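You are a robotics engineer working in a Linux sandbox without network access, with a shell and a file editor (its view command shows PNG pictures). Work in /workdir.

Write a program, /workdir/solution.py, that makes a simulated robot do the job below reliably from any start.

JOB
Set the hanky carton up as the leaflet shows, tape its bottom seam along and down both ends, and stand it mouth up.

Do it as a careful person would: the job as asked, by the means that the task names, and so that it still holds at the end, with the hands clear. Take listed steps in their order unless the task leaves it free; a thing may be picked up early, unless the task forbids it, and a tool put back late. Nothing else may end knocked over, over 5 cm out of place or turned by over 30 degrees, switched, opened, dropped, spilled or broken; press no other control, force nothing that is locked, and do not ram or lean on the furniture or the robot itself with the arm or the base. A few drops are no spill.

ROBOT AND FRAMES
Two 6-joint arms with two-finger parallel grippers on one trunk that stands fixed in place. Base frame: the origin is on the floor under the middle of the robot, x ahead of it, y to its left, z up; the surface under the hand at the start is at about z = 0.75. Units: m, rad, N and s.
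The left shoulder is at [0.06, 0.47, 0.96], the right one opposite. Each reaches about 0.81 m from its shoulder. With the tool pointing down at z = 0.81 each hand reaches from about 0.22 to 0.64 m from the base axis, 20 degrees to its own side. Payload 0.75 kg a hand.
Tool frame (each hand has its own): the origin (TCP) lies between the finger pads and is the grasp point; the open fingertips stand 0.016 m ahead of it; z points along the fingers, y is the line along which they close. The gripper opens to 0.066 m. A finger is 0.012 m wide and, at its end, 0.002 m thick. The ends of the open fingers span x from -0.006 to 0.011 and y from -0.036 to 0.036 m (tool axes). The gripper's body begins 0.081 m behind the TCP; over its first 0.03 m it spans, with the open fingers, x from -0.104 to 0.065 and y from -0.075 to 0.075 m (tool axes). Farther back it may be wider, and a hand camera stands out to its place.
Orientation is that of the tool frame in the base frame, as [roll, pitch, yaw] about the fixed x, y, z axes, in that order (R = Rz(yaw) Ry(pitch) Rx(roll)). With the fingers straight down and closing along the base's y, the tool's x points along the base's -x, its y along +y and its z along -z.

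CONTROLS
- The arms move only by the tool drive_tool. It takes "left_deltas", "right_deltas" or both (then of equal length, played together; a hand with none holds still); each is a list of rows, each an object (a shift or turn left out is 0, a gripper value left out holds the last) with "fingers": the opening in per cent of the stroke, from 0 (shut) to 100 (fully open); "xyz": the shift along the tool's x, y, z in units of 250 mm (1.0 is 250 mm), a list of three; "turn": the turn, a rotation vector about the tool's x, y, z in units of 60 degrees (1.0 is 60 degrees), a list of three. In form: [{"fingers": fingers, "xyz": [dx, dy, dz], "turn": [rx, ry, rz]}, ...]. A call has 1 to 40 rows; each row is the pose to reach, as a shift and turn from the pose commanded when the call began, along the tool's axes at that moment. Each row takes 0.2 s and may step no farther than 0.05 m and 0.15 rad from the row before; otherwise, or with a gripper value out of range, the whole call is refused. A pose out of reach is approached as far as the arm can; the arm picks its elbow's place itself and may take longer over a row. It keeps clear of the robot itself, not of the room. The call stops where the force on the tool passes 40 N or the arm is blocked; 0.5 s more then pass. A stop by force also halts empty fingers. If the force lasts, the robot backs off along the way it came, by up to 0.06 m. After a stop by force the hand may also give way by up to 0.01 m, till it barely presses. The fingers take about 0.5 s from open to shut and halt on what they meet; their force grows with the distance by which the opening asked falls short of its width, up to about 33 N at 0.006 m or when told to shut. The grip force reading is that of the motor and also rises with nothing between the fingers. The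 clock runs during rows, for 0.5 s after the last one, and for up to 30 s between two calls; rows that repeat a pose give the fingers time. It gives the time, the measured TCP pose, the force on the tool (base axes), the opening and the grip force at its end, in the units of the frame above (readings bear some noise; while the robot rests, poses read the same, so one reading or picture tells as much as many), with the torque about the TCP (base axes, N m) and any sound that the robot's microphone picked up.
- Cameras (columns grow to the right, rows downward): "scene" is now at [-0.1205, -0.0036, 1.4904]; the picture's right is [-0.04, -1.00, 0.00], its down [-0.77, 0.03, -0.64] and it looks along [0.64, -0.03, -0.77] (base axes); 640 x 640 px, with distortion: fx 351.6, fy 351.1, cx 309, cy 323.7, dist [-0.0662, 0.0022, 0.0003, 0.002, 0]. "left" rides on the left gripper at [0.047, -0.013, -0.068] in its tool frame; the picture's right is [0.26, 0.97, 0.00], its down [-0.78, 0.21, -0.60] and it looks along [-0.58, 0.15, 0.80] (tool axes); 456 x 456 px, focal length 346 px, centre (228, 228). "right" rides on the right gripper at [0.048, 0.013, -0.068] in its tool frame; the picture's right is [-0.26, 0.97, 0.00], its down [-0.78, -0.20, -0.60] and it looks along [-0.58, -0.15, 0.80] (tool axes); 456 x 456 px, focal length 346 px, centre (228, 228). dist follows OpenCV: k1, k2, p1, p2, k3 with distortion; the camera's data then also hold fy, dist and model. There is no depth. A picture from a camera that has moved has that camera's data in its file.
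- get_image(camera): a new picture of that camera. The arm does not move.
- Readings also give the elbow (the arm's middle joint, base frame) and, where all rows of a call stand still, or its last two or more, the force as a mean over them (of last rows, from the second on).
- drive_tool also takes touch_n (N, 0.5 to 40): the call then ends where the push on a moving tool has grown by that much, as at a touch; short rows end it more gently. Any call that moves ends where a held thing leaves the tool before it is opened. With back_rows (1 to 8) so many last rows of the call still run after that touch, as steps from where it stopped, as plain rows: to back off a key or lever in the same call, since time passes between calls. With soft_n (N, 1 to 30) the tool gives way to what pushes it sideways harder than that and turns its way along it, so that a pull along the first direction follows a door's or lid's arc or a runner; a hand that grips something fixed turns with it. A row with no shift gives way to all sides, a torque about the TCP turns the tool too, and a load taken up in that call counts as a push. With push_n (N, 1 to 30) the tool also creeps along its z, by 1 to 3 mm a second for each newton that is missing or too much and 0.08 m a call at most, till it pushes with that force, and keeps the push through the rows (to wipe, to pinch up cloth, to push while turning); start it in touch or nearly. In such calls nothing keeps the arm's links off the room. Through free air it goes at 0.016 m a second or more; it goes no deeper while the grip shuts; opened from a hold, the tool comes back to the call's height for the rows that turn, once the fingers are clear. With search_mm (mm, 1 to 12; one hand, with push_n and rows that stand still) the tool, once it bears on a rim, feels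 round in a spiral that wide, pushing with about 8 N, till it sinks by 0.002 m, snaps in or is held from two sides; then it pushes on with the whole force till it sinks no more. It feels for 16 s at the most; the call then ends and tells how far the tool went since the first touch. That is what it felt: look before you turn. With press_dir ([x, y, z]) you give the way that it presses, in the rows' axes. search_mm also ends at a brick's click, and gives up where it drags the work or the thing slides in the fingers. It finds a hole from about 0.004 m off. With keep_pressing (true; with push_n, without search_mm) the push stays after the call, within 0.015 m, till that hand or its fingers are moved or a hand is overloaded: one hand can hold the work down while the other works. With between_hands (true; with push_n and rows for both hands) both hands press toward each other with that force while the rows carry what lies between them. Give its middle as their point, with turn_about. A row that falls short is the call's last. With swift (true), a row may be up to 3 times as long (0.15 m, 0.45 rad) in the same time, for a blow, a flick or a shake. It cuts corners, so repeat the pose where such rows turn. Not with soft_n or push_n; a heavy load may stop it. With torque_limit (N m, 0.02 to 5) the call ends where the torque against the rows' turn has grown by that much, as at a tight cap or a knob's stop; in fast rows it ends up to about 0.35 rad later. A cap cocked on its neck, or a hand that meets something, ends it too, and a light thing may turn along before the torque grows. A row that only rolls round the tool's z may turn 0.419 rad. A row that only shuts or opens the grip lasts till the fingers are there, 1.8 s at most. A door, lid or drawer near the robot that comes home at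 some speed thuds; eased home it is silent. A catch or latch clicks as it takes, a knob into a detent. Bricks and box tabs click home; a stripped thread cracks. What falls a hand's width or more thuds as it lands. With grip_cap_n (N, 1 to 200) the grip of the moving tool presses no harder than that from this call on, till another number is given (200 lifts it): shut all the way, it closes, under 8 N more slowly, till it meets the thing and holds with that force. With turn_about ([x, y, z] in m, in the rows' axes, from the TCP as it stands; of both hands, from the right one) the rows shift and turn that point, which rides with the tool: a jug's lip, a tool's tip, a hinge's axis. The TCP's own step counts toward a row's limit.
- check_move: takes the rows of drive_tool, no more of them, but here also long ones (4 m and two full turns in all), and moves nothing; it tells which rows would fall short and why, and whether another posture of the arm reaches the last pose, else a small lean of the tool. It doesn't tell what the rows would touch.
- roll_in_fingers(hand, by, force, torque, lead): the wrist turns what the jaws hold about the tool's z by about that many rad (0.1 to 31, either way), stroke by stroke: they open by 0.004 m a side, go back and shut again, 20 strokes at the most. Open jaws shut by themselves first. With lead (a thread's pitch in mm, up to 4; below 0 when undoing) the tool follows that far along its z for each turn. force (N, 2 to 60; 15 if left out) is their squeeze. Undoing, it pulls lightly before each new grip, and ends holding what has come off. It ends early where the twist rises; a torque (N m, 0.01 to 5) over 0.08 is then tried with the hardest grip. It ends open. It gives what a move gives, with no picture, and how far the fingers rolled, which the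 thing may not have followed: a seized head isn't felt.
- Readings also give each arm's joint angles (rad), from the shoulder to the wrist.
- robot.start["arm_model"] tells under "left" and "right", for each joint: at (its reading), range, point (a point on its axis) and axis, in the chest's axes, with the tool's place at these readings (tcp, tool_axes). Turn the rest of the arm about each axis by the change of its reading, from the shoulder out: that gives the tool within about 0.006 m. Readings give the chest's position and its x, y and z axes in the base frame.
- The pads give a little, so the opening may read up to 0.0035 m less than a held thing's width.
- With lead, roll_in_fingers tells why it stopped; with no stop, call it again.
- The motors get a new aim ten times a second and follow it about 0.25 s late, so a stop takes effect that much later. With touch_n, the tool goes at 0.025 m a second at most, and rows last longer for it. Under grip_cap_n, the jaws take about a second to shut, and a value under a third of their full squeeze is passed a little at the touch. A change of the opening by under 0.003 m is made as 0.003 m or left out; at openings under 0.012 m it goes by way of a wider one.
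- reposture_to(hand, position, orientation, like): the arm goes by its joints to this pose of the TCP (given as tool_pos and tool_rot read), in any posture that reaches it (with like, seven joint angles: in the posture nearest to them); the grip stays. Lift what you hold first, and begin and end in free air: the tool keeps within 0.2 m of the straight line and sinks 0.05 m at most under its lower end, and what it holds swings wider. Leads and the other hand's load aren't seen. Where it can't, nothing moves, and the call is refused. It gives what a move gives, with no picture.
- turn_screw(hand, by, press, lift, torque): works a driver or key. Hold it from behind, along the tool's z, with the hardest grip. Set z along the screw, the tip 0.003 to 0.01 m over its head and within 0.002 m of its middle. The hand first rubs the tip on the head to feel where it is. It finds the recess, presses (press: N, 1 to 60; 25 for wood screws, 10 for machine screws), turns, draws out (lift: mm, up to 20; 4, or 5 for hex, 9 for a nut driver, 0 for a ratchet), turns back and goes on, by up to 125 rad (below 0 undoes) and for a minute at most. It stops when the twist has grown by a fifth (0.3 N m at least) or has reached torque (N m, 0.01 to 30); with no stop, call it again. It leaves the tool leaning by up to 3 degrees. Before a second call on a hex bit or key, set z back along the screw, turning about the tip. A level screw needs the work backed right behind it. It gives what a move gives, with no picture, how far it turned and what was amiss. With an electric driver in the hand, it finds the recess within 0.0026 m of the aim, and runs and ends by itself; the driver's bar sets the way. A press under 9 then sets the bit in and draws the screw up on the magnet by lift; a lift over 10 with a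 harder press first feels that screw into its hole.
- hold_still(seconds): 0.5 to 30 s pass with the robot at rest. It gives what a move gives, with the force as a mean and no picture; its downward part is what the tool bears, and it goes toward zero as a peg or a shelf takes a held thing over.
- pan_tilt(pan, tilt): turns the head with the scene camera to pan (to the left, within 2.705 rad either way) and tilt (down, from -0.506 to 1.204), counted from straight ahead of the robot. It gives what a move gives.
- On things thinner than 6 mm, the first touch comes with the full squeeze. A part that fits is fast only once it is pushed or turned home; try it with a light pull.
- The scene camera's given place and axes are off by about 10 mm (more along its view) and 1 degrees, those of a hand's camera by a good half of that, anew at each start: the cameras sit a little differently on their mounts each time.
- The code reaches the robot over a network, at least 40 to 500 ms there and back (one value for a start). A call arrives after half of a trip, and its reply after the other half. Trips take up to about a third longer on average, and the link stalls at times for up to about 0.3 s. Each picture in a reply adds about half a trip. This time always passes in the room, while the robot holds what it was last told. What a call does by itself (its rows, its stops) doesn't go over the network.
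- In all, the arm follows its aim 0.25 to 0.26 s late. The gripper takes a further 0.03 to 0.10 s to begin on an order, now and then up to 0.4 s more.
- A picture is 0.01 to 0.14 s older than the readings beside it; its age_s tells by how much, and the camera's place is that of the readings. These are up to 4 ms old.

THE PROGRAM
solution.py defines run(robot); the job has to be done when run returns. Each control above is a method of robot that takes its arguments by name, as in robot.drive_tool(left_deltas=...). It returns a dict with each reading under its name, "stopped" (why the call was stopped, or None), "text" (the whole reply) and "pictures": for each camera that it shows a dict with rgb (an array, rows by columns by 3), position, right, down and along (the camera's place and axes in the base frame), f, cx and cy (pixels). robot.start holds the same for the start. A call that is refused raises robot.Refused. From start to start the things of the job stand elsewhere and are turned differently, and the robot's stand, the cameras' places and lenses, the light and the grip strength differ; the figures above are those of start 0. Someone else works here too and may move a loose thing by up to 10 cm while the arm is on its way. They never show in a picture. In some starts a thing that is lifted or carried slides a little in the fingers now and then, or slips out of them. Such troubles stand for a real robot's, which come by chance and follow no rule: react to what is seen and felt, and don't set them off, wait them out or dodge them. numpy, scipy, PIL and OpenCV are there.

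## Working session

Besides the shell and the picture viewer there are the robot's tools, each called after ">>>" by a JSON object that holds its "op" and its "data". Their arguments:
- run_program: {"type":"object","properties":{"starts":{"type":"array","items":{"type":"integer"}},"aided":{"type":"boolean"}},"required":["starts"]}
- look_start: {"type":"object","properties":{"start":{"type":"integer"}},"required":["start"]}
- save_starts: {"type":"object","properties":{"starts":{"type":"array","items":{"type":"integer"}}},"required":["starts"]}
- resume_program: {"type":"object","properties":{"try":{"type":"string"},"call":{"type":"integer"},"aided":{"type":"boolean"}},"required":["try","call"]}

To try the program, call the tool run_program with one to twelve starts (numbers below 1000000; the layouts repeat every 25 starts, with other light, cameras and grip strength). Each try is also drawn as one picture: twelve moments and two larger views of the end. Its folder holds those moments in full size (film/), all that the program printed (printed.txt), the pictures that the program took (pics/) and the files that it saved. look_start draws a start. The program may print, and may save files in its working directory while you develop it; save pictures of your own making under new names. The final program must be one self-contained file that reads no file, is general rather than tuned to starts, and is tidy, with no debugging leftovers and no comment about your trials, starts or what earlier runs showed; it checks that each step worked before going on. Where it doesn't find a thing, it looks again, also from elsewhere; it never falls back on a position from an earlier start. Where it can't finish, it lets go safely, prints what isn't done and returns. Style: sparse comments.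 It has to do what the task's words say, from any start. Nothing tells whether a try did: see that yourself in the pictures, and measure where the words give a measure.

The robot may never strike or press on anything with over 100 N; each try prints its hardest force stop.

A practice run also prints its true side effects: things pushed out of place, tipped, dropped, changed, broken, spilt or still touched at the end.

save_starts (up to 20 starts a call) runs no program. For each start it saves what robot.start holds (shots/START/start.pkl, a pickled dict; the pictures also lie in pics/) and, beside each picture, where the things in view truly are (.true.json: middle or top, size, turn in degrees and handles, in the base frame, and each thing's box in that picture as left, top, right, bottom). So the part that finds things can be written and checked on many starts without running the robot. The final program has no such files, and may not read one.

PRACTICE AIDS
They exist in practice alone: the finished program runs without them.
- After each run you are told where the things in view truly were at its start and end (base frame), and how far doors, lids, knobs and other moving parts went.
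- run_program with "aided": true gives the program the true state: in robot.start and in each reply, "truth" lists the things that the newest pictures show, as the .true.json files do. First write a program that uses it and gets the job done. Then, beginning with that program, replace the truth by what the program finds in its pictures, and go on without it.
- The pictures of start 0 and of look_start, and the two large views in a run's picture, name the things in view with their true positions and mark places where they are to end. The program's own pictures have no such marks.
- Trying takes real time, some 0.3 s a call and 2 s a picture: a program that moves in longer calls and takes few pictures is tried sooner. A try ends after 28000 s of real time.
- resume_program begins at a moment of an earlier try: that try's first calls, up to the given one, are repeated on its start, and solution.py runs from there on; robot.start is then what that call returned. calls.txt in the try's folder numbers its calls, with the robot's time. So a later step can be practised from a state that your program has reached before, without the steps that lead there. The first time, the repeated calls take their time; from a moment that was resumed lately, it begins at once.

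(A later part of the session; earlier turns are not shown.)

```bash
cd /workdir && cat f/60_tape.py f/80_job.py
```

```text
# ---------------------------------------------------------------- taping

ROLLER, ROLLER_R = np.array([0.1055, -0.06, 0]), 0.012
HANDLE = np.array([-0.078, -0.026, -0.006])
END = LONG / 2 + 0.003 + ROLLER_R
GRASP, CARRIED = (frame([np.sin(tilt), 0, -np.cos(tilt)], X) for tilt in rad([27, 30]))
HELD = -HANDLE @ CARRIED, CARRIED.T


def gun_axes(lean, travel):
    """The gun upright on its roller, its handle leaning ahead by so many degrees."""
    return frame(np.cross(Z, travel), -travel * np.sin(rad(lean)) - Z * np.cos(rad(lean)))


def skew(origin, G):
    """The lying gun's angle to the arm; at zero the wrist would come to the end of its roll."""
    return wrap(azimuth(G[:, 0]) - azimuth(origin + G @ HANDLE - SHOULDER['right']))


def handle_pose(origin, G, up, grasp=CARRIED):
    angle = skew(origin, G)
    return origin + G @ HANDLE + up * Z, rot(Z * np.copysign(max(rad(9) - abs(angle), 0), angle)) @ G @ grasp


def gun_gap(origin, G, centre, u):
    """The room between the lying gun and the flat carton."""
    points = (origin - centre + np.array([[0, 0, 0], [-0.19, -0.026, 0], ROLLER]) @ G.T) @ np.c_[u, np.cross(Z, u)]
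    return min(norm(np.maximum(np.abs(points) - [(LONG + SHORT) / 2, HIGH / 2 + FLAP], 0), axis=1) - [0.053, 0.015, 0.015])


def over_gun(rig, origin, G):
    p, R = handle_pose(origin, G, 0.14)
    rig.swing({'right': (p, R)}, via={'right': [np.r_[p[:2], np.clip(rig.aim['right'][0][2], p[2], 1.0)]]})


def take_gun(rig, origin, G):
    rig.move({'right': handle_pose(origin, G, 0.042, GRASP)}, OPEN, step=0.025, passes=1)
    if not rig.lower('right', handle_pose(origin, G, 0, GRASP)) or not 0.017 < rig.grip('right', 0) < 0.028:
        raise Trouble("the tape gun's handle was missed")
    rig.load['right'] = (3.0, HELD[0], HELD[0] + HELD[1] @ ROLLER)


def lay_gun(rig, origin, G):
    rig.move({'right': handle_pose(origin, G, 0.045)}, step=0.02, passes=1)
    rig.lower('right', handle_pose(origin, G, 0.002))
    rig.load['right'] = EMPTY
    rig.grip('right', OPEN)
    rig.move({'right': handle_pose(origin, G, 0.14)}, step=0.02)
    rig.park('right')


def lean_on(rig, pose, force):
    push = force / 4
    for _ in range(4):
        rig.move({'left': pose}, step=0.012, push={'left': -push * Z})
        miss = force - rig.force('left')[2]
        if abs(miss) < 3:
            break
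        push = np.clip(push + miss / 2.5, 0.5, force)


def hold_lid(rig, place, u, check):
    R = frame(u * np.cos(rad(42)) - Z * np.sin(rad(42)), -Z)
    tip = np.r_[(place - 0.035 * u)[:2], LID]
    rig.swing({'left': tool(tip + 0.075 * Z, R)}, OPEN)
    check()
    rig.move({'left': tool(tip + 0.07 * Z, R)}, passes=1)
    lean_on(rig, tool(tip + 0.005 * Z, R), 21)


def hold_side(rig, place, u):
    """Holds the lid beside the seam, out of the gun's way."""
    v = np.cross(Z, u)
    R = frame(rot(Z * rad(30)) @ -v - Z * np.tan(rad(34)), -Z)
    tip = np.r_[(place - 0.015 * u + 0.03 * v)[:2], LID]
    rig.swing({'left': tool(tip + 0.035 * Z, R)}, 0, {'left': [tip + 0.06 * Z + 0.08 * v - 0.06 * u]})
    lean_on(rig, tool(tip + 0.007 * Z, R), 15)


def lift_off(rig, away):
    rig.move({'left': rig.aim['left']})
    rig.move({'left': [rig.by('left', 0.025 * Z), rig.by('left', 0.05 * Z + away)]}, step=0.025)


def on_seam(place, u, held, along, up, lean):
    """The tool pose that puts the roller's axle so far along the seam from its middle, and so far above the lid."""
    R = gun_axes(lean, -u) @ held[1].T
    return np.r_[place[:2], LID + up] - along * u - R @ (held[0] + held[1] @ ROLLER), R


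def raise_gun(rig, place, u):
    rig.move({'right': rig.by('right', (0.14 if rig.aim['right'][0][1] < place[1] - 0.22 else 0.26) * Z)}, step=0.02)
    pose = on_seam(place, u, HELD, -END - 0.03, 0.03, -35)
    rig.swing({'right': pose}, via={'right': [pose[0] + 0.04 * u - 0.03 * np.cross(Z, u)]})


class Roller:
    """The tape gun's roller on the carton. A stop is a place along the seam, a height and a lean."""

    def __init__(self, rig, place, u, held):
        self.rig, self.seam = rig, (place, u, held)
        self.grip, self.hold, self.felt, self.force = rig.width('right'), rig.push['left'], np.zeros(3), 4

    def move(self, stop, force=0 * Z, brace=None, step=0.006, passes=0):
        """Gives how often the tape was heard to run: once for about 2 cm."""
        rig, (p, R) = self.rig, on_seam(*self.seam, *stop)
        ways, push = {'right': (p + self.felt, R)}, {'right': force}
        if brace is not None:
            ways['left'], push['left'] = rig.aim['left'], self.hold - brace * force
        rig.heard.clear()
        rig.move(ways, step=step, passes=passes, push=push)
        return rig.heard.count('rip')

    def press(self, stop, normal, follow=0.008, **options):
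        """Also shifts later stops to where the card is felt, and presses harder while no tape runs."""
        rig = self.rig
        pulled = self.move(stop, -self.force * normal, **options)
        lag = rig.pose('right')[0] - rig.aim['right'][0]
        if norm(lag) > 0.024:
            raise Trouble('the tape gun left the carton')
        self.gap = -lag @ normal
        self.felt = np.clip(self.felt - np.clip(0.8 * self.gap, -0.3 * follow, follow) * normal, -0.018, 0.018)
        pried = rig.width('right') > self.grip + 0.0006
        self.force = np.clip(self.force + (-1 if pried else 0 if pulled else 0.7), 4, 7.5)
        return pulled

    def run(self, stops, normal, force, **options):
        self.force, pulls = force, 0
        for stop in stops:
            pulls += self.press(stop, normal, **options)
            if 'snap' in self.rig.heard:
                raise Trouble('the tape parted')
        return pulls


def tape(rig, place, u, held):
    """Up the right end, along the seam and down the left end, where tilting the gun cuts the tape."""
    roller, before = Roller(rig, place, u, held), (-END - 0.022, -0.042, -48)
    if not reachable({'right': on_seam(place, u, held, *before)}, 0.004):
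        raise Trouble('the tape gun has turned in the hand')
    roller.move(before, step=0.02, passes=1)
    stuck = roller.move((-END, -0.042, -48), -2 * u, 0.6)
    for k in range(8):
        stuck += roller.press((-END, -0.042 - 0.003 * (k % 2), -48), u, brace=0.6)
        if stuck:
            break
    else:
        raise Trouble('the tape does not stick')
    roller.run([(-END, -0.021, -47)], u, max(roller.force, 4.7), brace=0.6)
    roller.run([(-END, 0, -44)], u, 4.5, brace=0.6, follow=0)
    roller.move((0.003 - END, 0.009, -38), -2 * u, 0.3)
    roller.move((0.014 - END, 0.016, -30), -u, 0)
    roller.move((0.027 - END, 0.014, -22))
    roller.run([(a, ROLLER_R, lean) for a, lean in ((-0.092, -18), (-0.071, -12), (-0.05, -7))], Z, 4.5, follow=0.003)
    lift_off(rig, 0.13 * np.cross(Z, u) - 0.12 * u)
    roller.felt[:2] /= 2
    roller.run([(a, ROLLER_R, 3 + 200 * a) for a in np.linspace(-0.028, 0.081, 6)], Z, 4.5, follow=0.002)
    roller.run([(0.101, ROLLER_R, 24)], Z, 4, follow=0)
    roller.move((0.101, ROLLER_R, 32), -1.5 * Z)
    roller.move((0.101, ROLLER_R, 54), -1.5 * Z, step=0.015)
    hold_side(rig, place, u)
    for stop, force in (((END - 0.002, 0.011, 58), 1), ((END + 0.007, 0, 61), 0), ((END + 0.005, -0.011, 64), 0)):
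        roller.move(stop, -force * Z)
    for _ in range(4):
        roller.run([(END, -0.011, 64)], -u, 5, step=0.002)
        if roller.gap < 0.003:
            break
    roller.run([(END, up, 64) for up in (-0.025, -0.04, -0.054)], -u, 5.5)
    for lean, roller.force in ((55, 5), (48, 4.5), (42, 4), (36, 4), (31, 4)):
        roller.press((END, -0.054, lean), -u, follow=0.003, step=0.008)
        if 'snap' in rig.heard:
            break
    roller.move((END + 0.03, -0.05, lean))
    roller.move((END + 0.05, 0.01, lean))
    lift_off(rig, 0.04 * Y)
    rig.park('left')
    rig.move({'right': [rig.by('right', 0.03 * Z - 0.04 * Y), rig.by('right', 0.06 * Z - 0.2 * Y + 0.06 * X)]}, step=0.012)


# ---------------------------------------------------------------- the job

def withdraw(rig, *hands):
    """Lets go, backs off along the fingers and parks, as far as each is possible."""
    rig.relax(*hands)
    rig.load.update({h: EMPTY for h in hands})
    with contextlib.suppress(Trouble):
        rig.move({h: rig.aim[h] for h in hands}, {h: min(rig.width(h) + 0.03, OPEN) for h in hands})
        rig.move({h: rig.by(h, 0.03 * Z - 0.05 * rig.aim[h][1][:, 2]) for h in hands}, step=0.015)
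    with contextlib.suppress(Trouble):
        rig.park(*hands)
        for h in hands:
            rig.reposture(h, PARKED)


def stands_at(carton, place, u):
    return norm(carton.place - place) < 0.04 and norm(carton.u - u) < 0.22


class Job:
    def __init__(self, rig):
        self.rig, self.eyes = rig, Eyes(rig)
        edge = self.eyes.table_edge()
        self.turning, opening, folding, self.end = (np.array([max(least, edge + depth), y, TABLE]) for depth, least, y in (
            (0.13, 0.36, 0), (0.15, 0.435, 0.01), (0.097, 0.4, 0), (0.12, 0.42, 0.03)))
        self.opening, self.folding = (opening, -Y), (folding, heading(rad(-92)))
        bearing = np.arccos((max(0.395, edge + 0.1) - SHOULDER['right'][0]) / 0.502)
        self.taping = np.r_[SHOULDER['right'][:2], TABLE] + 0.502 * heading(bearing), heading(bearing - rad(89))
        self.home = self.rest = None
        self.opened, self.creased, self.taped, self.strips = False, False, False, 0

    def check(self, carton):
        return lambda: self.eyes.confirm_carton(carton)

    def grasp_gun(self):
        pose = self.eyes.gun()
        over_gun(self.rig, *pose)
        self.eyes.confirm_gun(*pose)
        self.home, self.rest = self.home or pose, self.rest or pose
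        take_gun(self.rig, *pose)
        return pose

    def shift_gun(self, origin, G):
        rig, self.rest = self.rig, (origin, G)
        if skew(*self.grasp_gun()) * skew(origin, G) < 0:
            rig.move({'right': rig.by('right', 0.14 * Z)}, step=0.02)
            over_gun(rig, origin, G)
        else:
            rig.move({'right': rig.by('right', 0.045 * Z)}, step=0.015)
        lay_gun(rig, origin, G)

    def clear_gun(self, flat):
        """Lays the gun aside if it is in the hands' way."""
        origin, G = self.eyes.gun()
        if origin[1] < -0.49 or origin[1] < self.taping[0][1] - 0.235 and gun_gap(origin, G, flat.place, flat.u) > 0.068:
            return
        for y in np.arange(-0.4, -0.52, -0.015):
            aside = np.array([min(origin[0], 0.52), y, origin[2]])
            turned = rot(Z * (azimuth(aside - SHOULDER['right']) + np.copysign(rad(20), skew(origin, G))))
            if gun_gap(aside, turned, flat.place, flat.u) > 0.08:
                break
        self.shift_gun(aside, turned)

    def return_gun(self):
        for _ in range(3):
            origin, G = self.eyes.gun()
            if norm(origin - self.home[0] + (G - self.home[1]) @ HANDLE) < 0.022 and abs(rvec(G @ self.home[1].T)[2]) < 0.35:
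                return
            self.shift_gun(*self.home)
        raise Trouble('the tape gun is not back in its place')

    def turn(self, flat):
        self.clear_gun(flat)
        plan = plan_turn(flat.place, flat.u, self.turning)
        if plan:
            turn_flat(self.rig, *plan, self.check(flat))
        else:
            rake_flat(self.rig, flat.place, flat.u, self.turning, self.check(flat))
        self.rig.park(*HANDS)

    def open(self, flat):
        self.clear_gun(flat)
        self.opened = True
        open_tube(self.rig, (flat.place, flat.u), self.opening, self.check(flat))
        self.rig.park(*HANDS)

    def stand(self, tube):
        stand_up(self.rig, tube.place + (SHORT / 2 + 0.003) * Z, tube.u, *self.folding, self.check(tube))
        let_go(self.rig, 'right', -Y)

    def slide(self, box):
        goal = self.taping if self.creased else self.folding
        self.rig.park('right')
        hold_back(self.rig, 'left', box.place, box.u, self.check(box))
        carry(self.rig, 'left', (box.place, box.u), goal)
        let_go(self.rig, 'left', goal[1])

    def fold_left(self, box):
        hold_short(self.rig, 'right', box.place, box.u, self.check(box))
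        box = self.eyes.again(box)
        fold_first(self.rig, box.place, box.u)
        let_go(self.rig, 'right', box.u)

    def fold_right(self, box):
        hold_back(self.rig, 'left', box.place, box.u, self.check(box))
        fold_second(self.rig, box.place, box.u)
        let_go(self.rig, 'left', box.u)

    def crease(self, box):
        crease_shorts(self.rig, box.place, box.u, self.check(box))
        self.creased = True

    def fold_longs(self, box):
        fold_long(self.rig, box.place, box.u, self.check(box))

    def shift(self, box):
        beside_corners(self.rig, box.place, box.u)
        self.eyes.confirm_carton(box)
        lift_box(self.rig, (box.place, diagonal(box.u)), (self.taping[0], diagonal(self.taping[1])), False)

    def tape_seam(self, box):
        rig, eyes = self.rig, self.eyes
        rig.park('right')
        hold_lid(rig, box.place, box.u, self.check(box))
        box = eyes.carton(CLOSED, FOLDED)
        if min(box.flaps) < 75 and not self.strips:
            raise Trouble('the long flaps are not held shut')
        self.grasp_gun()
        raise_gun(rig, box.place, box.u)
        held = eyes.held_gun()
        self.strips += 1
        tape(rig, box.place, box.u, held)
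        self.taped = True
        over_gun(rig, *self.rest)
        lay_gun(rig, *self.rest)

    def inspect(self, sound):
        if not sound and self.strips < 3:
            self.taped = False
            raise Trouble('the tape does not run along the seam and down both ends')
        if not sound:
            print('Not done: the tape does not run along the whole seam and down both ends.')

    def flip(self, box):
        eyes, place, u = self.eyes, box.place, box.u
        self.inspect(eyes.seam_is_taped(place, u) and eyes.tail_is_long('scene', place, -u))
        beside_corners(self.rig, place, u)
        eyes.confirm_carton(box)
        self.inspect(eyes.tail_is_long('right', place, u))
        lift_box(self.rig, (place, diagonal(u)), (self.end, heading(rad(-84))), True)

    def next_step(self, carton):
        """What the carton needs next, and the shapes to look for after that."""
        front, right, back, left = carton.flaps
        same = carton.rest, 88, tuple(carton.flaps)
        if carton.rest == 'lying':
            if carton.shear > 20:
                return self.stand, STANDING, TUBE
            return (self.open, TUBE, FLAT) if can_open(carton.place, carton.u) else (self.turn, FLAT)
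        if self.taped:
            return self.flip, UPRIGHT, CLOSED
        if self.strips or min(front, back) > 24:
            return (self.tape_seam, CLOSED) if stands_at(carton, *self.taping) else (self.shift, same)
        if not stands_at(carton, *(self.taping if self.creased else self.folding)):
            return self.slide, same
        if self.creased:
            return self.fold_longs, FOLDED
        return (self.fold_left, ONE_IN) if left < 30 else (self.fold_right, TWO_IN) if right < 30 else (self.crease, CREASED)

    def recover(self):
        """Gets both hands clear; a gun that is still held goes back to where it lay."""
        rig = self.rig
        for _ in range(3):
            if rig.load['right'] is EMPTY or rig.width('right') < 0.012:
                break
            rig.relax('right')
            with contextlib.suppress(Trouble):
                rig.move({'right': rig.by('right', 0.05 * Z + 0.07 * unit(SHOULDER['right'] - rig.aim['right'][0]))}, step=0.012)
                withdraw(rig, 'left')
                p, R = rig.aim['right']
                rig.move({'right': (np.array([p[0], min(p[1], -0.2), max(p[2], 1.08)]), R)}, step=0.012)
                over_gun(rig, *self.rest)
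                lay_gun(rig, *self.rest)
        withdraw(rig, *HANDS)

    def work(self):
        """Looks at the carton and does what it needs next, until it stands mouth up."""
        shapes, tries = self.possible(), collections.Counter()
        while True:
            try:
                carton = self.eyes.carton(*shapes)
                if carton.rest == 'mouth up':
                    return self.return_gun()
                step, *shapes = self.next_step(carton)
                tries[step] += 1
                if tries[step] > 7:
                    break
                step(carton)
            except Trouble as trouble:
                tries['again'] += 1
                if tries['again'] > 12:
                    raise
                print(f'Looking again, since {trouble}.')
                self.recover()
                shapes = self.possible()
        raise Trouble('a step does not have its effect')

    def possible(self):
        if self.taped:
            return CLOSED, UPRIGHT
        return (FOLDED, CREASED, CLOSED) if self.creased else SHAPES[:5] if self.opened else (FLAT,)


def run(robot):
    rig, job = Rig(robot), None
    try:
        rig.calibrate()
        job = Job(rig)
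        job.work()
        print('The carton is set up, taped and stands mouth up.')
    except Trouble as trouble:
        print(f'Not done: the carton is not taped and stood mouth up with the gun put back, since {trouble}.')
        if job is None:
            return withdraw(rig, *HANDS)
        job.recover()
        if job.home:
            with contextlib.suppress(Trouble):
                job.return_gun()
            job.recover()
```

```bash
cd /workdir && cat f/50_open.py f/55_fold.py f/70_flip.py
```

```text
# ---------------------------------------------------------------- the flat carton

FINGER_EDGE = (-0.0045, 0, 0.012)


def fence(point, outward, tilt):
    """Both open fingertips side by side against an edge that faces outward."""
    return tool(point, frame(-Z - outward * np.tan(rad(tilt)), outward), FINGER_EDGE)


def at_edges(centre, axis, span, heights, tilts=(14, 14)):
    return {h: fence(centre + SIDE[h] * axis * span / 2 + Z * z, SIDE[h] * axis, t) for h, z, t in zip(HANDS, heights, tilts)}


def squeeze(rig, poses, force, **options):
    """Moves both hands while they press toward each other; gives the distance between them."""
    line = unit(np.subtract(*[p + R @ FINGER_EDGE for p, R in poses.values()]))
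    rig.move(poses, push={h: SIDE[h] * force * line for h in HANDS}, **options)
    return norm(np.subtract(*[p + R @ FINGER_EDGE for p, R in map(rig.pose, HANDS)]))


def uprights(centre, axis, span):
    """For each hand the most upright tilt at which it reaches its edge, or None."""
    def fits(h, tilt):
        return all(reachable({h: at_edges(centre, axis, span + gap, (z, z), (tilt, tilt))[h]}, 0.008, 0.014)
                   for gap, z in ((0.05, 0.003), (0, 0), (0.04, 0.07)))

    return [next((t for t in (4, 9, 14, -2, -8) if fits(h, t)), None) for h in HANDS]


def catch_edges(rig, centre, axis, span, check):
    """Feels for the table, then closes in just above it; gives the heights and tilts."""
    tilts = uprights(centre, axis, span)

    def poses(gap, heights):
        return at_edges(centre, axis, span + 2 * gap, heights, tilts)

    above = poses(0.02, (0.07, 0.07))
    rig.swing(above, OPEN, {h: [above[h][0] + 0.05 * Z - 0.04 * SIDE[h] * Y] for h in HANDS})
    check()
    rig.move(poses(0.022, (0.02, 0.02)), passes=1)
    rig.move(poses(0.022, (0.003, 0.003)), step=0.004, push={h: -3 * Z for h in HANDS})
    floor = np.array([(p + R @ FINGER_EDGE)[2] - TABLE for p, R in map(rig.pose, HANDS)])
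    if floor.max() > 0.011:
        raise Trouble('a finger came down on the carton')
    floor = np.maximum(floor, floor.max() - 0.003)
    for gap, up in ((0.026, 0.014), (0.018, 0.006), (0.011, 0.003), (0.005, 0.0015)):
        rig.move(poses(gap, floor + up), step=0.005)
    squeeze(rig, poses(-0.001, floor + 0.001), 1, step=0.004)
    if squeeze(rig, poses(-0.001, floor + 0.001), 4) < span - 0.014:
        raise Trouble("the fingers missed the carton's edges")
    return floor, tilts


def turn_flat(rig, old, new, span, check):
    floor, tilts = catch_edges(rig, *old, span, check)
    for stand in [old] + stands(old, new, int(2 + abs(wrap(azimuth(new[1]) - azimuth(old[1]))) / 0.25)):
        tilts = [tilt if better is None else better for tilt, better in zip(tilts, uprights(*stand, span))]
        squeeze(rig, at_edges(*stand, span, floor + 0.006, tilts), 5 if span > 0.3 else 3, step=0.012)
    squeeze(rig, at_edges(*new, span, floor + 0.005, tilts), 0)
    rig.move(at_edges(*new, span + 0.025, (0.018, 0.018), tilts))
    rig.move(at_edges(*new, span + 0.025, (0.07, 0.07), tilts))


def askew(axis):
    return wrap(azimuth(axis) + np.pi / 2)


def in_reach(point, axis, span):
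    return None not in uprights(point, axis, span)


def can_open(centre, u):
    return abs(askew(u)) < rad(42) and in_reach(centre, u, LONG + SHORT)


def plan_turn(centre, u, spot):
    """The hold on two opposite edges of the flat carton that turns it best toward lying crosswise: old stand, new stand, span."""
    plans = []
    for edge, span, shifts in ((u, LONG + SHORT, (0, 0.06)), (np.cross(Z, u), HIGH + 2 * FLAP, (0.02, 0.055, 0.1))):
        axis = edge * np.sign(-edge[1])
        most = np.clip(askew(axis) - askew(u), -rad(55), rad(55)) - askew(axis)
        for shift, goal in itertools.product(shifts, (spot + 0.025 * X, spot)):
            offset = -shift * np.cross(Z, axis)
            if abs(askew(axis)) > rad(65) or not in_reach(centre + offset, axis, span):
                continue
            for R in (rot(Z * most * share) for share in np.linspace(1, 0.1, 10)):
                old, new = (centre + offset, axis), (goal + R @ offset, R @ axis)
                if all(in_reach(*stand, span) for stand in stands(old, new, 3)[::-1]):
                    plans.append((abs(askew(R @ u)) + 2 * shift - can_open(goal, R @ u), old, new, span))
                    break
    return min(plans, key=lambda plan: plan[0])[1:] if plans else None


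def rake_flat(rig, centre, u, goal, check):
    """One hand pushes the edge that faces away from the goal."""
    v = np.cross(Z, u)
    edges = [(centre + s * half * a, s * a) for a, half in ((u, (LONG + SHORT) / 2), (v, HIGH / 2 + FLAP)) for s in (1, -1)]
    for edge, outward in sorted(edges, key=lambda e: e[1] @ (goal - centre))[:2]:
        hand, way = HANDS[int(edge[1] < 0)], min(outward @ (centre - goal), 0.09)
        poses = [fence(edge + d * outward + z * Z, outward, -8) for d, z in ((0.016, 0.07), (0.016, 0.02), (0.014, 0.007), (-way, 0.005), (0.012 - way, 0.07))]
        if way > 0.02 and all(reachable({hand: pose}, 0.004) for pose in poses):
            rig.swing({hand: poses[0]}, OPEN, {hand: [poses[0][0] + 0.06 * Z - 0.06 * X]})
            check()
            rig.move({hand: poses[1]}, passes=1)
            rig.move({hand: poses[2:4]}, step=0.008)
            return rig.move({hand: poses[4]})
    raise Trouble('the flat carton is out of reach')


def open_tube(rig, old, new, check):
    """Squeezes the two folds together until the tube is bent past square, so that it springs back to square."""
    centre, u = new
    span = LONG + SHORT

    def tube(angle, slope, tilts):
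        across = np.sqrt(LONG ** 2 + SHORT ** 2 + 2 * LONG * SHORT * np.cos(rad(angle)))
        rise = np.arcsin(SHORT * np.sin(rad(angle)) / across) - rad(slope)
        left = 0.015 + LONG * np.sin(rad(slope))
        return at_edges(centre, u, across * np.cos(rise), (left, left + across * np.sin(rise)), tilts)

    squeeze(rig, at_edges(*old, span, *catch_edges(rig, *old, span, check)), 8)
    squeeze(rig, at_edges(*old, span, (0.025, 0.028), (10, 10)), 9, step=0.006)
    for stand in [old] + stands(old, new, int(1 + abs(wrap(azimuth(u) - azimuth(old[1]))) / 0.2 + norm(centre - old[0]) / 0.1)):
        across = squeeze(rig, at_edges(*stand, span, (0.07, 0.08), (14, 12)), 10, step=0.015)
    for tilts, force in (((18, 12), 13), ((22, 12), 16), ((27, 12), 17), ((30, 12), 19), ((30, 16), 21), ((30, 19), 21), ((30, 22), 21)):
        if across > span - 0.008:
            across = squeeze(rig, at_edges(*new, span, (0.075, 0.08), tilts), force)
    for step in ((45, 17, (28, 16)), (60, 21, (28, 19)), (75, 26, (30, 21)), (95, 33, (36, 21)), (115, 39, (43, 21)), (134, 42, (50, 21))):
        squeeze(rig, tube(*step), 13, step=0.008)
    for angle, slope, tilts, force in ((122, 32, (50, 28), 7), (110, 20, (50, 36), 4), (98, 8, (48, 42), 2)):
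        squeeze(rig, tube(angle, slope, tilts), force, step=0.01)
    rig.move({h: rig.by(h, SIDE[h] * 0.05 * u + 0.02 * Z) for h in HANDS}, step=0.015)


# ---------------------------------------------------------------- standing it up and folding

def on_flap(centre, u, back=0):
    v = np.cross(Z, u)
    R = frame(v * np.cos(rad(38)) - u * np.sin(rad(38)), u)
    return centre - (HIGH / 2 + FLAP - 0.022) * v + 0.03 * u + (SHORT / 2 + 0.0015 + back / 4) * Z - back * R[:, 2], R


def stand_up(rig, centre, u, place, along, check):
    """Pinches the lying tube's upper bottom flap and stands the tube on its top flaps."""
    (p, R), before, v = on_flap(centre, u), on_flap(centre, u, 0.06), np.cross(Z, u)
    if not reachable({'right': before}, 0.004, 0):
        raise Trouble('the lying carton is out of reach')
    rig.swing({'right': before}, 0.05, {'right': [before[0] + 0.06 * u - 0.02 * v + 0.1 * Z]}, -1)
    check()
    reach = p - centre
    rig.move({'right': (p, R)}, step=0.02, passes=1)
    rig.grip('right', 0)
    rig.move({'right': (p + 0.05 * Z, R)})
    turn = np.array([along, -Z, np.cross(Z, along)]).T @ np.array([u, v, Z])
    end = place + (HIGH / 2 + FLAP) * Z + turn @ reach
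    R = rot(along * rad(-4)) @ turn @ R
    end = end + 0.004 * np.cross(Z, along)
    high = (end + 0.04 * Z, R)
    rig.swing({'right': high}, via={'right': [p + 0.13 * Z, (p + end) / 2 + 0.11 * Z]})
    rig.move({'right': (end + 0.015 * Z, R)})
    rig.move({'right': (end, R)}, step=0.008)


def on_short(hand, place, u, angle, r):
    """The point of a short flap that is bent by angle, r from its crease."""
    out = SIDE[hand] * u
    return place + out * (LONG / 2 + 0.003 - r * np.sin(rad(angle))) + Z * (FLAP + HIGH - 0.003 + r * np.cos(rad(angle)))


def fold_short(rig, hand, place, u, width, asides):
    """Bends a short flap in with the farther fingertip, which keeps the given distances from the flap's middle."""
    out, v, other = SIDE[hand] * u, np.cross(Z, u), HANDS[hand == 'left']

    def pose(angle, lean, yaw, r, aside):
        R = frame(v * np.sin(rad(yaw)) - out * np.cos(rad(yaw)) - Z * np.tan(rad(lean)), -Z)
        return tool(on_short(hand, place, u, angle, r) + aside * v, R, (0.004, -SIDE[hand] * width / 2, TIP))

    start = pose(-40, 30, 24, 0.066, asides[0])
    rig.swing({hand: start}, width, {hand: [start[0] + 0.02 * out + 0.08 * Z]})
    rig.move({hand: pose(-9, 30, 24, 0.055, asides[0])}, passes=1)
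    rig.move({hand: pose(-3, 30, 24, 0.055, asides[1])}, step=0.008)
    for (angle, *rest, force), aside in zip(((10, 30, 24, 0.055, 3), (28, 32, 24, 0.054, 4), (50, 36, 22, 0.052, 4),
                                             (80, 44, 16, 0.048, 3), (108, 50, 6, 0.042, 0)), asides[2:]):
        normal = -out * np.cos(rad(angle)) - Z * np.sin(rad(angle))
        rig.move({hand: pose(angle, *rest, aside), other: rig.aim[other]}, step=0.01,
                 push={hand: force * normal, other: force * out * np.cos(rad(angle))})
    rig.move({hand: [pose(70, 50, 6, 0.05, aside), pose(15, 50, 6, 0.1, aside)]}, step=0.025)


def fold_first(rig, place, u):
    """The nearer finger runs outside the front flap and keeps the tube from shearing."""
    fold_short(rig, 'left', place, u, 0.058, (-0.036, -0.017, -0.014, -0.014, -0.015, -0.018, -0.022))


def fold_second(rig, place, u):
    """Pushes close to the wall that the other hand holds, where the push shears the tube least."""
    fold_short(rig, 'right', place, u, 0, (0.053, 0.053, 0.053, 0.051, 0.043, 0.03, 0.018))


def crease_shorts(rig, place, u, check):
    """Bends both short flaps far in and holds them there, so that they spring back no farther than level."""
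    v = np.cross(Z, u)

    def poses(angle, r, lean=0):
        return {h: tool(on_short(h, place, u, angle, r) + 0.01 * v, frame(-Z - SIDE[h] * u * np.tan(rad(lean)), -v)) for h in HANDS}

    rig.swing(poses(10, 0.085, 25), 0)
    check()
    rig.move(poses(35, 0.058, 15), passes=1)
    for k in ((70, 0.05, 5), (105, 0.04), (130, 0.034)):
        rig.move(poses(*k), step=0.012)
    for k, force in (((145, 0.03), 2), ((152, 0.029), 5)):
        rig.move(poses(*k), step=0.006, push={h: SIDE[h] * force * u for h in HANDS})
    rig.wait(2.5)
    rig.move(poses(125, 0.032), step=0.01)
    rig.move({h: [poses(70, 0.045, 7)[h], poses(25, 0.09, 20)[h]] for h in HANDS}, step=0.02)


def pinch(rig, hand, p, R, check):
    rig.swing({hand: (p + 0.015 * Z - 0.045 * R[:, 2], R)}, 0.05)
    check()
    rig.move({hand: (p, R)}, step=0.02, passes=1)
    rig.grip(hand, 0)


def hold_short(rig, hand, place, u, check):
    v = np.cross(Z, u)
    pinch(rig, hand, on_short(hand, place, u, 0, 0.05) - 0.01 * v, frame(0.25 * v - Z, -v), check)


def hold_back(rig, hand, place, u, check):
    R = rot(u * rad(-4)) @ frame(-Z * np.cos(rad(43)) - SIDE[hand] * u * np.sin(rad(43)), SIDE[hand] * u)
    pinch(rig, hand, place + SIDE[hand] * 0.04 * u + (SHORT / 2 + 0.005) * np.cross(Z, u) + (2 * FLAP + HIGH - 0.022) * Z, R, check)


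def let_go(rig, hand, u):
    rig.grip(hand, 0.03)
    rig.relax(hand)
    rig.move({hand: [rig.by(hand, 0.01 * Z - 0.045 * rig.aim[hand][1][:, 2]), rig.by(hand, 0.07 * Z + SIDE[hand] * 0.1 * u)]})


def carry(rig, hand, old, new):
    """Slides the pinched carton from one stand to another; a stand is its middle and its long axis."""
    p, R = rig.aim[hand]
    turn = rot(Z * wrap(azimuth(new[1]) - azimuth(old[1])))
    end = (new[0] + turn @ (p - old[0]), turn @ R)
    rig.move({hand: [(p + 0.008 * Z, R), (end[0] + 0.008 * Z, end[1]), end]}, step=0.015, passes=1)


def fold_long(rig, place, u, check):
    """Pushes both long flaps down, each always square to its face and harder where it sticks."""
    v = np.cross(Z, u)
    ahead = {'left': unit(u - 0.4 * v), 'right': unit(v - u)}
    crease = {h: place - SIDE[h] * v * (SHORT / 2 + 0.011) + Z * (FLAP + HIGH + 0.002) for h in HANDS}

    def ray(h, angle):
        return Z * np.cos(rad(angle)) + SIDE[h] * v * np.sin(rad(angle))

    def pose(h, angle, r, lead=0, back=0):
        tip = crease[h] + r * ray(h, angle) + lead * ray(h, angle + 90) - back * ahead[h]
        return tool(tip, frame(ahead[h] * np.cos(rad(50)) - Z * np.sin(rad(50)), -Z))

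    def bent(h):
        p, R = rig.pose(h)
        d = p + TIP * R[:, 2] - crease[h]
        return np.degrees(np.arctan2(SIDE[h] * v @ d, d[2]))

    rig.swing({h: pose(h, -18, 0.11, back=0.03) for h in HANDS}, 0.012)
    check()
    rig.move({h: pose(h, -25, 0.058) for h in HANDS}, passes=1)
    rig.move({h: pose(h, 0, 0.056) for h in HANDS}, step=0.01, push={h: 3 * ray(h, 90) for h in HANDS})
    angles, force = {h: bent(h) for h in HANDS}, {h: 4 for h in HANDS}
    while min(angles.values()) < 76 and max(force.values()) < 11:
        rig.move({h: pose(h, min(a, 76) + 4, 0.055 - 0.00008 * a, 0.011) for h, a in angles.items()}, step=0.008,
                 push={h: force[h] * ray(h, a + 90) for h, a in angles.items()})
        for h in HANDS:
            force[h] += 2 * (angles[h] < 76 and bent(h) < angles[h] + 5)
            angles[h] = bent(h)
    rig.move({h: [pose(h, a - 45, 0.05), pose(h, a - 70, 0.09, back=0.04)] for h, a in angles.items()}, step=0.02)
    if min(angles.values()) < 76:
        raise Trouble('the long flaps jam on the short ones')


# ---------------------------------------------------------------- turning it over

CORNER_HEIGHT = FLAP + 0.042


def at_corners(middle, axis, height, spin=0, gap=0):
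    """The open fingers of both hands astride two opposite upright edges."""
    tilt, poses = rad(27) * np.cos(spin), {}
    for h in HANDS:
        R = rot(axis * spin) @ frame(-SIDE[h] * axis * np.cos(tilt) - Z * np.sin(tilt), -Z)
        poses[h] = tool(middle + height * Z + SIDE[h] * (0.1035 + gap) * axis, R)
    return poses


def diagonal(u):
    return rot(-Z * rad(26)) @ u


def beside_corners(rig, place, u):
    poses = at_corners(place, diagonal(u), CORNER_HEIGHT, 0, 0.06)
    if not reachable(poses, 0.004, 0):
        raise Trouble("the carton's corners are out of reach")
    rig.swing(poses, OPEN, {h: [poses[h][0] + 0.14 * Z] for h in HANDS}, -1)


def lift_box(rig, old, new, over):
    """Takes the carton between both hands to a new stand of its diagonal; on the way it may be rolled over about it."""
    def bring(middle, axis, height, spin=0, force=6, **options):
        rig.move(at_corners(middle, axis, height, spin), push={h: -SIDE[h] * force * axis for h in HANDS}, **options)

    spin, low = (np.pi, LID - TABLE - CORNER_HEIGHT) if over else (0, CORNER_HEIGHT)
    rig.move(at_corners(*old, CORNER_HEIGHT, 0, 0.012), step=0.015, passes=1)
    for force in (3, 6):
        bring(*old, CORNER_HEIGHT, 0, force, step=0.004)
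    bring(*old, CORNER_HEIGHT + 0.02, step=0.005)
    for stand, height in zip(stands(old, new, 2), (0.15, 0.17) if over else (0.132, 0.132)):
        bring(*stand, height, step=0.012)
    for angle in np.linspace(0, spin, 1 + 6 * over)[1:]:
        bring(*new, 0.17, angle)
    bring(*new, low + 0.015, spin, step=0.015)
    bring(*new, low - 0.004, spin, step=0.004)
    bring(*new, low - 0.004, spin, 0)
    for up, gap, step in ((0.012, 0.025, 0.01), (0.06, 0.05, 0.02), (0.17, 0.08, 0.04)):
        rig.move(at_corners(*new, low + up, spin, gap), step=step)
    rig.park(*HANDS)
```

```bash
cd /workdir && cat f/dev.py build.py m/a.py m/r.py lib.py; ls runs | tail -12; ls runs/080_start106 runs/080_start106/pics | head -40
```

```text
import pickle, builtins, sys
DRY = '/tmp/dry' in __import__('os').getcwd()
np.set_printoptions(precision=3, suppress=True, linewidth=200)
_log = open('log.txt', 'w'); TRUTH = {}; SNAP = {}; VIEWS = []; RIG = [None]; JOB = []; QUIET = [False]; NOTE = {}
def log(*a): builtins.print(*a, file=_log, flush=True)
def mm(v): return '[' + ' '.join(f'{x*1000:.0f}' for x in v) + ']'
class Spy:
    def __init__(s, robot, n): s.r = robot; s.n = n; s.start = robot.start; s.Refused = robot.Refused; s.note(robot.start)
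    def note(s, r):
        for t in r.get('truth', None) or []: TRUTH[t['name']] = t
    def __getattr__(s, name):
        def call(**k):
            g = RIG[0]
            if JOB: NOTE['job'] = {k: v for k, v in JOB[0].__dict__.items() if k not in ('rig', 'eyes')}
            if g: NOTE['_q'] = {h: g.told_joints(h) for h in HANDS}; SNAP[s.n] = pickle.dumps((g.error, g.sent, g.aim, g.trim, NOTE, TRUTH, g.push, g.drag, g.load))
            s.n += 1; r = getattr(s.r, name)(**k); s.note(r)
            extra = [l for l in r['text'].split('\n') if not l.startswith(('time_s', 'left_', 'right_', 'chest', 'head')) and 'joints allow' not in l and 'stops so far' not in l]
            if name != 'get_image' and ([e for e in extra if e.replace(', rip', '') != 'heard: rip'] or r['stopped']): log('  !!', s.n, name, ' | '.join(e[:60 if 'touch_n' in k else 260] for e in extra))
            return r
        return call
def angles():
    d = {n.replace('hanky carton ', '').replace('bottom', 'B').replace('top', 'T').replace(' flap', '').replace(' ', ''): t['now'] for n, t in TRUTH.items() if 'hanky' in n and 'now' in t}
    t = TRUTH.get('hanky carton')
    if not t: return ''
    return f"W={d.get('leftwall',0):.0f} " + ' '.join(f'{k[0]+k[-1]}={d[k]:.0f}' for k in sorted(d, key=lambda k: k[-1] + k[0]) if abs(d[k]) > 2 and 'wall' not in k) + f" {mm(t['centre'])} {t['yaw']:.0f}/{t['tilt']}"
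def state(g, hands, tag):
    if not QUIET[0]: log(g.robot.n, f"{g.reply['time_s']:.0f}s", tag, *[f"{h[0]}{mm(g.pose(h)[0])} e{mm(g.pose(h)[0]-g.aim[h][0])} F{mm(g.force(h)/1000)}" + (f" p{norm(g.push[h]):.1f} w{g.width(h)*1000:.1f} T{norm(g.reply[h+'_wrist_torque']):.2f} {','.join(g.heard)}" if g.load[h][0] else f' w{g.width(h)*1000:.0f}' if tag != 'm' else '') for h in hands], angles().split('[')[0][:5]+'['+angles().split('[')[-1] if g.load['right'][0] else angles())
def _wrap(name, hands, tag):
    f = getattr(Rig, name)
    def w(g, *a, **k):
        r = f(g, *a, **k); state(g, hands(a), tag); return r
    setattr(Rig, name, w)
_cal = Rig.calibrate
def cal(g): QUIET[0] = True; _cal(g); QUIET[0] = False
Rig.calibrate = cal
_wrap('lower', lambda a: a[:1], 'low'); _wrap('move', lambda a: a[0], 'm'); _wrap('swing', lambda a: a[0], 'sw'); _wrap('grip', lambda a: a[:1], 'g'); _wrap('wait', lambda a: [], 'wait')
REC = []
_send = Rig.send
def send(g, rows, grip, options):
    for h in rows:
        w = min(off_trunk(*displaced(h, ps, g.told_joints(h), g.error[h][6:])) for ps in rows[h])
        if w < 0: log('  !! deck', g.robot.n + 1, h, round(w, 3))
    r = _send(g, rows, grip, options); REC.append((g.robot.n, {k: v for k, v in g.reply.items() if k not in ('pictures', 'truth', 'text')}, dict(g.sent), list(rows))); return r
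Rig.send = send
_look = Rig.look
def look(g, cam):
    v = _look(g, cam); VIEWS.append((g.robot.n, dict(v.__dict__), dict(TRUTH), {h: (g.pose(h), g.width(h)) for h in HANDS})); return v
Rig.look = look
_init = Rig.__init__
def init(g, robot):
    _init(g, Spy(robot, RESUME[0] if RESUME else 0)); RIG[0] = g
    if RESUME:
        g.error, g.sent, g.aim, tr, n, t, *pu = pickle.loads(RESUME[1]); g.trim = tr if pu else g.trim; g.push = pu[0] if pu else g.push; g.drag = pu[1] if len(pu) > 1 else g.drag; g.load = pu[2] if len(pu) > 2 else g.load; NOTE.update(n); TRUTH.update({**t, **TRUTH})
Rig.__init__ = init
def true_box():
    t = TRUTH['hanky carton']; u = heading(rad(t['yaw']))
    return (np.array(t['centre']) + TRUTH['hanky carton back wall']['centre']) / 2, u, np.cross(Z, u)
def true_gun():
    t = TRUTH['blue tape gun']; G = rot(Z * rad(t['yaw']))
    return np.array(t['centre']) + G @ [0.035, 0.0095, 0], G
def standing():
    t = TRUTH['hanky carton back wall']; u = heading(rad(TRUTH['hanky carton']['yaw'])); c = np.array(t['centre']) - 0.0715 * np.cross(Z, u); c[2] = TABLE; return c, u
def gunlog(g):
    p,R=g.pose('right'); G=R@CARRIED.T; O=p-G@HANDLE; t=TRUTH['blue tape gun']
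    log('   gun: centre off',mm((np.array(t['centre'])-(O+G@[-0.035,-0.0095,0]))@G),'handle off',mm((np.array(t['handles'][0])-(O+G@[-0.1287,-0.0258,0]))@G),t['tilt'],[n for n in TRUTH if 'tape' in n or 'strip' in n][2:])
def true_carton():
    t = TRUTH['hanky carton back wall']; v = -unit(t['axis']); u = unit(np.subtract(t['pivot'], t['centre'])); u = unit(u - v * (u @ v)); n = np.cross(u, v)
    W = rad(180 - t['now']); return np.array(t['centre']) - 0.0715 * (np.cos(W) * u + np.sin(W) * n), u, v, np.degrees(W)
def _eye(name, f):
    g = getattr(Eyes, name)
    def w(e, *a):
        t = __import__('time').process_time()
        try: r = g(e, *a)
        except Trouble as x: log(e.rig.robot.n, 'see', name, 'FAILED', angles()); NOTE.setdefault('tags', {})[e.rig.robot.n] = 'failed ' + name; raise
        NOTE.setdefault('tags', {})[e.rig.robot.n] = name; log(e.rig.robot.n, f"{e.rig.reply['time_s']:.0f}s see", f(e, r), f"({__import__('time').process_time()-t:.0f}s)"); return r
    setattr(Eyes, name, w)
def _carton(e, r):
    out = f'{r.rest} {mm(r.place[:2])} {np.degrees(azimuth(r.u)):.0f} W{r.shear:.0f} {r.flaps} q{r.seen:.2f}/{r.merit:.0f}'
    if 'hanky carton back wall' in TRUTH:
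        c, u, v, W = true_carton(); out += f' d{mm((r.place-c)[:2])} {np.degrees(wrap(azimuth(r.u)-azimuth(u))):.0f} ' + angles().split('[')[0]
    return out
_eye('carton', _carton); _eye('table_edge', lambda e, r: f'edge {r:.3f}')
_eye('gun', lambda e, r: f'gun {mm(r[0][:2])} {np.degrees(azimuth(r[1][:,0])):.0f}' + (f' d{mm((r[0]-true_gun()[0])[:2])}' if 'blue tape gun' in TRUTH else ''))
_eye('held_gun', lambda e, r: f'held {mm((r[0]+r[1]@HANDLE)@HELD[1])} {np.degrees(rvec(HELD[1].T@r[1])).round(1)}')
_eye('tail_is_long', lambda e, r: f'tail {r}'); _eye('seam_is_taped', lambda e, r: f'seam {r}')
_tc = tape_contrast
def tape_contrast(v, a, b, c, n):
    r = _tc(v, a, b, c, n); log('say contrast', (r if n > 2 else _tc(v, a, b, c, 4)).round(2)); return r
def print(*a): log('say', *a); builtins.print(*a)
_ns = Job.next_step
def ns(j, c):
    JOB[:] = [j]; r = _ns(j, c); log('say step', r[0].__name__); return r
Job.next_step = ns
_fe = fit_errors
def fit_errors(views):
    r = _fe(views); log('say agree', dict(r[1])); return r
real_run = run
def resumed(robot):
    j = Job.__new__(Job); j.rig = Rig(robot); j.rig.head = GAZES[0]; j.eyes = Eyes(j.rig); j.__dict__.update(NOTE['job']); JOB[:] = [j]; return j
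def _staged(name):
    f = globals()[name]
    def w(*a, **k):
        log('--', name); 
        return f(*a, **k)
    globals()[name] = w
for _n in 'open_tube turn_flat stand_up crease_shorts fold_short hold_back carry fold_long hold_lid take_gun lay_gun tape hold_side lift_box withdraw'.split(): _staged(_n)
if DRY:
    _pose = Rig.pose; Rig.pose = lambda g, h: g.aim[h] if h in g.aim and g.push[h].any() else _pose(g, h)
def run(robot):
    try: main(robot)
    except (SystemError, Trouble) as e: log('ENDED', repr(e))
    finally:
        g = RIG[0]; NOTE['_q'] = {h: g.told_joints(h) for h in HANDS}; SNAP[g.robot.n] = pickle.dumps((g.error, g.sent, g.aim, g.trim, NOTE, TRUTH, g.push, g.drag, g.load))
        pickle.dump(SNAP, open('snap.pkl', 'wb')); pickle.dump(VIEWS, open('views.pkl', 'wb')); pickle.dump(REC, open('rec.pkl', 'wb'))

from scipy.optimize import least_squares
def true_held(g):
    g.look('scene'); t=TRUTH['blue tape gun']; p,R=g.pose('right'); G0=R@CARRIED.T; O0=p-G0@HANDLE
    def f(x):
        G=G0@rot(x[3:]); O=O0+G0@x[:3]
        return np.r_[(O+G@[-0.035,-0.0095,0]-t['centre'])/0.0005,(O+G@[-0.1287,-0.0258,0]-t['handles'][0])/0.0005,(np.degrees(np.arccos(G[2,2]))-t['tilt'])/0.4,np.degrees(wrap(azimuth(G[:,0])-rad(t['yaw'])))*norm(G[:2,0])**2/0.5,x[3:]/0.1]
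    x=least_squares(f,np.zeros(6)+1e-3).x; O,G=O0+G0@x[:3],G0@rot(x[3:])
    log('   held: shift',mm(x[:3]+np.cross(x[3:],HANDLE)),'rot',np.degrees(x[3:]).round(1))
    return O,G
def rollerlog(g,place,u):
    O,G=true_held(g); c,u=standing(); B=np.c_[-u,np.cross(Z,u),Z]
    log('   roller',mm((O+G@ROLLER-np.r_[c[:2],LID])@B),'axis',np.degrees(G[:,2]@B)[[0,2]].round(1),'lean',round(np.degrees(np.arctan2(G[:,0]@u,-G[2,0]))),g.heard)
import sys,glob,pickle,py_compile
# build.py main.py [try call]
src=''.join(open(f).read() for f in sorted(glob.glob('f/[0-8]*.py')))
res=None
if len(sys.argv)>2:
    res=(int(sys.argv[3]),pickle.load(open(glob.glob(f'runs/{sys.argv[2]}*')[0]+'/snap.pkl','rb'))[int(sys.argv[3])])
open('solution.py','w').write(src+f'\nRESUME={res!r}\n'+open('f/dev.py').read()+'\n'+open(sys.argv[1]).read()); py_compile.compile('solution.py',doraise=True)
def main(robot):
    real_run(robot)
def main(robot):
    j=resumed(robot); j.opened=j.creased=j.taped=True; j.strips=1; j.home=j.rest=(np.array([0.504,-0.342,GUN_HEIGHT]),rot(Z*rad(8)))
    j.work(); print('done')
import glob,pickle,sys
exec(''.join(open(f).read() for f in sorted(glob.glob('/workdir/f/[0-8]*.py'))))
np.set_printoptions(precision=3,suppress=True,linewidth=200)
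def views(run):
    d=sorted(glob.glob('runs/*'))[-1] if run=='last' else sorted(glob.glob(f'runs/{run}*'))[0]
    out=[]
    for n,vd,T,H in pickle.load(open(d+'/views.pkl','rb')):
        v=View.__new__(View); v.__dict__.update(vd); v.n,v.T,v.H=n,T,H; out.append(v)
    return out
def crop(v,P,r,S=500,lines=(),gain=None):
    x,y=v.project(np.array(P)); k=S/(2*r)
    M=np.array([[k,0,S/2-k*x],[0,k,S/2-k*y]])
    im=cv2.warpAffine(v.rgb,M,(S,S),flags=cv2.INTER_CUBIC)
    g=gain or 235/np.percentile(v.rgb,99)
    im=(255*np.clip(im*g/255,0,1)**0.7).astype(np.uint8)
    for L in lines:
        uv=v.project(np.array(L))*k+M[:,2]
        cv2.polylines(im,[np.round(uv*16).astype(np.int32)],False,(255,0,0),1,cv2.LINE_AA,4)
    cv2.putText(im,str(v.n),(3,14),0,0.5,(255,255,0),1)
    return im
def save(ims,cols,f='v/a.png'):
    h=max(i.shape[0] for i in ims); w=max(i.shape[1] for i in ims)
    ims=[np.pad(i,((0,h-i.shape[0]),(0,w-i.shape[1]),(0,0))) for i in ims]
    while len(ims)%cols: ims.append(np.zeros_like(ims[0]))
    cv2.imwrite(f,np.vstack([np.hstack(ims[i:i+cols]) for i in range(0,len(ims),cols)])[...,::-1])
import json
def shot(n):
    st=pickle.load(open(f'shots/{n}/start.pkl','rb')); tr=json.load(open(glob.glob(f'shots/{n}/pics/*scene*.true.json')[0]))
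    v=View(st['pictures']['scene'],'scene'); v.n=n; v.T={t['name']:t for t in (tr if isinstance(tr,list) else tr['things'])}; return v
def top(v,z=0.75,x=(0.15,0.85),y=(-0.6,0.5),px=0.003):
    xs,ys=np.arange(x[1],x[0],-px),np.arange(y[1],y[0],-px); P=np.stack(np.broadcast_arrays(xs[:,None],ys[None],z),-1)
    im=cv2.remap(v.rgb,v.project(P).astype(np.float32),None,cv2.INTER_LINEAR)
    return (255*np.clip(im*(235/np.percentile(v.rgb,99))/255,0,1)**0.7).astype(np.uint8)
def upright(v,P,r,S):
    d=v.project(np.array(P)+0.01*Z)-v.project(np.array(P)); im=crop(v,P,r*1.45,int(S*1.45)); n=im.shape[0]
    M=cv2.getRotationMatrix2D((n/2,n/2),np.degrees(np.arctan2(d[0],-d[1])),1); M[:,2]-=(n-S)/2
    im=cv2.warpAffine(im,M,(S,S)); cv2.putText(im,str(v.n),(3,14),0,0.5,(255,255,0),1); return im
def truth(n):
    T={}
    for f in glob.glob(f'/workdir/shots/{n}/pics/*.true.json'):
        tr=json.load(open(f)); T.update({t['name']:t for t in (tr if isinstance(tr,list) else tr['things'])})
    return T
def flat_truth(T):
    if 'hanky carton' in T:
        t=T['hanky carton']; u=heading(rad(t['yaw'])); return np.array(t['centre'])+0.07*u,t['yaw']
    t=T['hanky carton back wall']; u=np.cross(-unit(t['axis']),Z); return np.array(t['centre'])-0.07*u,np.degrees(azimuth(u))
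def tagged(run):
    d=sorted(glob.glob(f'runs/{run}*'))[0]; sn=pickle.load(open(d+'/snap.pkl','rb')); tags=pickle.loads(sn[max(sn)])[4].get('tags',{})
    V=views(run)
    for v in V: v.tag=tags.get(v.n,''); v.run=d[5:]
    return V
def true_carton(T):
    t=T['hanky carton back wall']; v=-unit(t['axis']); u=unit(np.subtract(t['pivot'],t['centre'])); u=unit(u-v*(u@v)); n=np.cross(u,v)
    W=rad(180-t['now']); return np.array(t['centre'])-0.0715*(np.cos(W)*u+np.sin(W)*n),u,v,np.degrees(W)
def joints_of(v):
    return {h:posture(h,v.H[h][0],1) for h in HANDS}
def draw(v,P,r,S,strokes,mask=None):
    w=View.__new__(View); w.__dict__.update(v.__dict__)
    if mask is not None: w.rgb=v.rgb.copy(); w.rgb[mask>0]=w.rgb[mask>0]*[0.6,0.6,0.6]+[0,0,60]
    return crop(w,P,r,S,[s for s in strokes])
def avg_sight(V,v,layers=tones,least=0.03):
    S=[w for w in V if w.name=='scene' and v.n-3<w.n<=v.n]
    return Sight(v,arm_mask(v,joints_of(v)),layers(np.mean([w.rgb for w in S],0)),least)
079_start111
079_start119
080_start102
080_start106
080_start107
080_start110
080_start111
080_start114
080_start115
080_start117
080_start118
080_start119
runs/080_start106:
calls.txt
film
film.png
log.txt
pics
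printed.txt
rec.pkl
snap.pkl
solution.py
views.pkl

runs/080_start106/pics:
000_left.json
000_left.png
000_right.json
000_right.png
000_scene.json
000_scene.png
003_left.json
003_left.png
004_right.json
004_right.png
007_left.json
007_left.png
008_right.json
008_right.png
011_left.json
011_left.png
012_right.json
012_right.png
014_left.json
014_left.png
015_right.json
015_right.png
018_left.json
018_left.png
019_right.json
019_right.png
021_left.json
```

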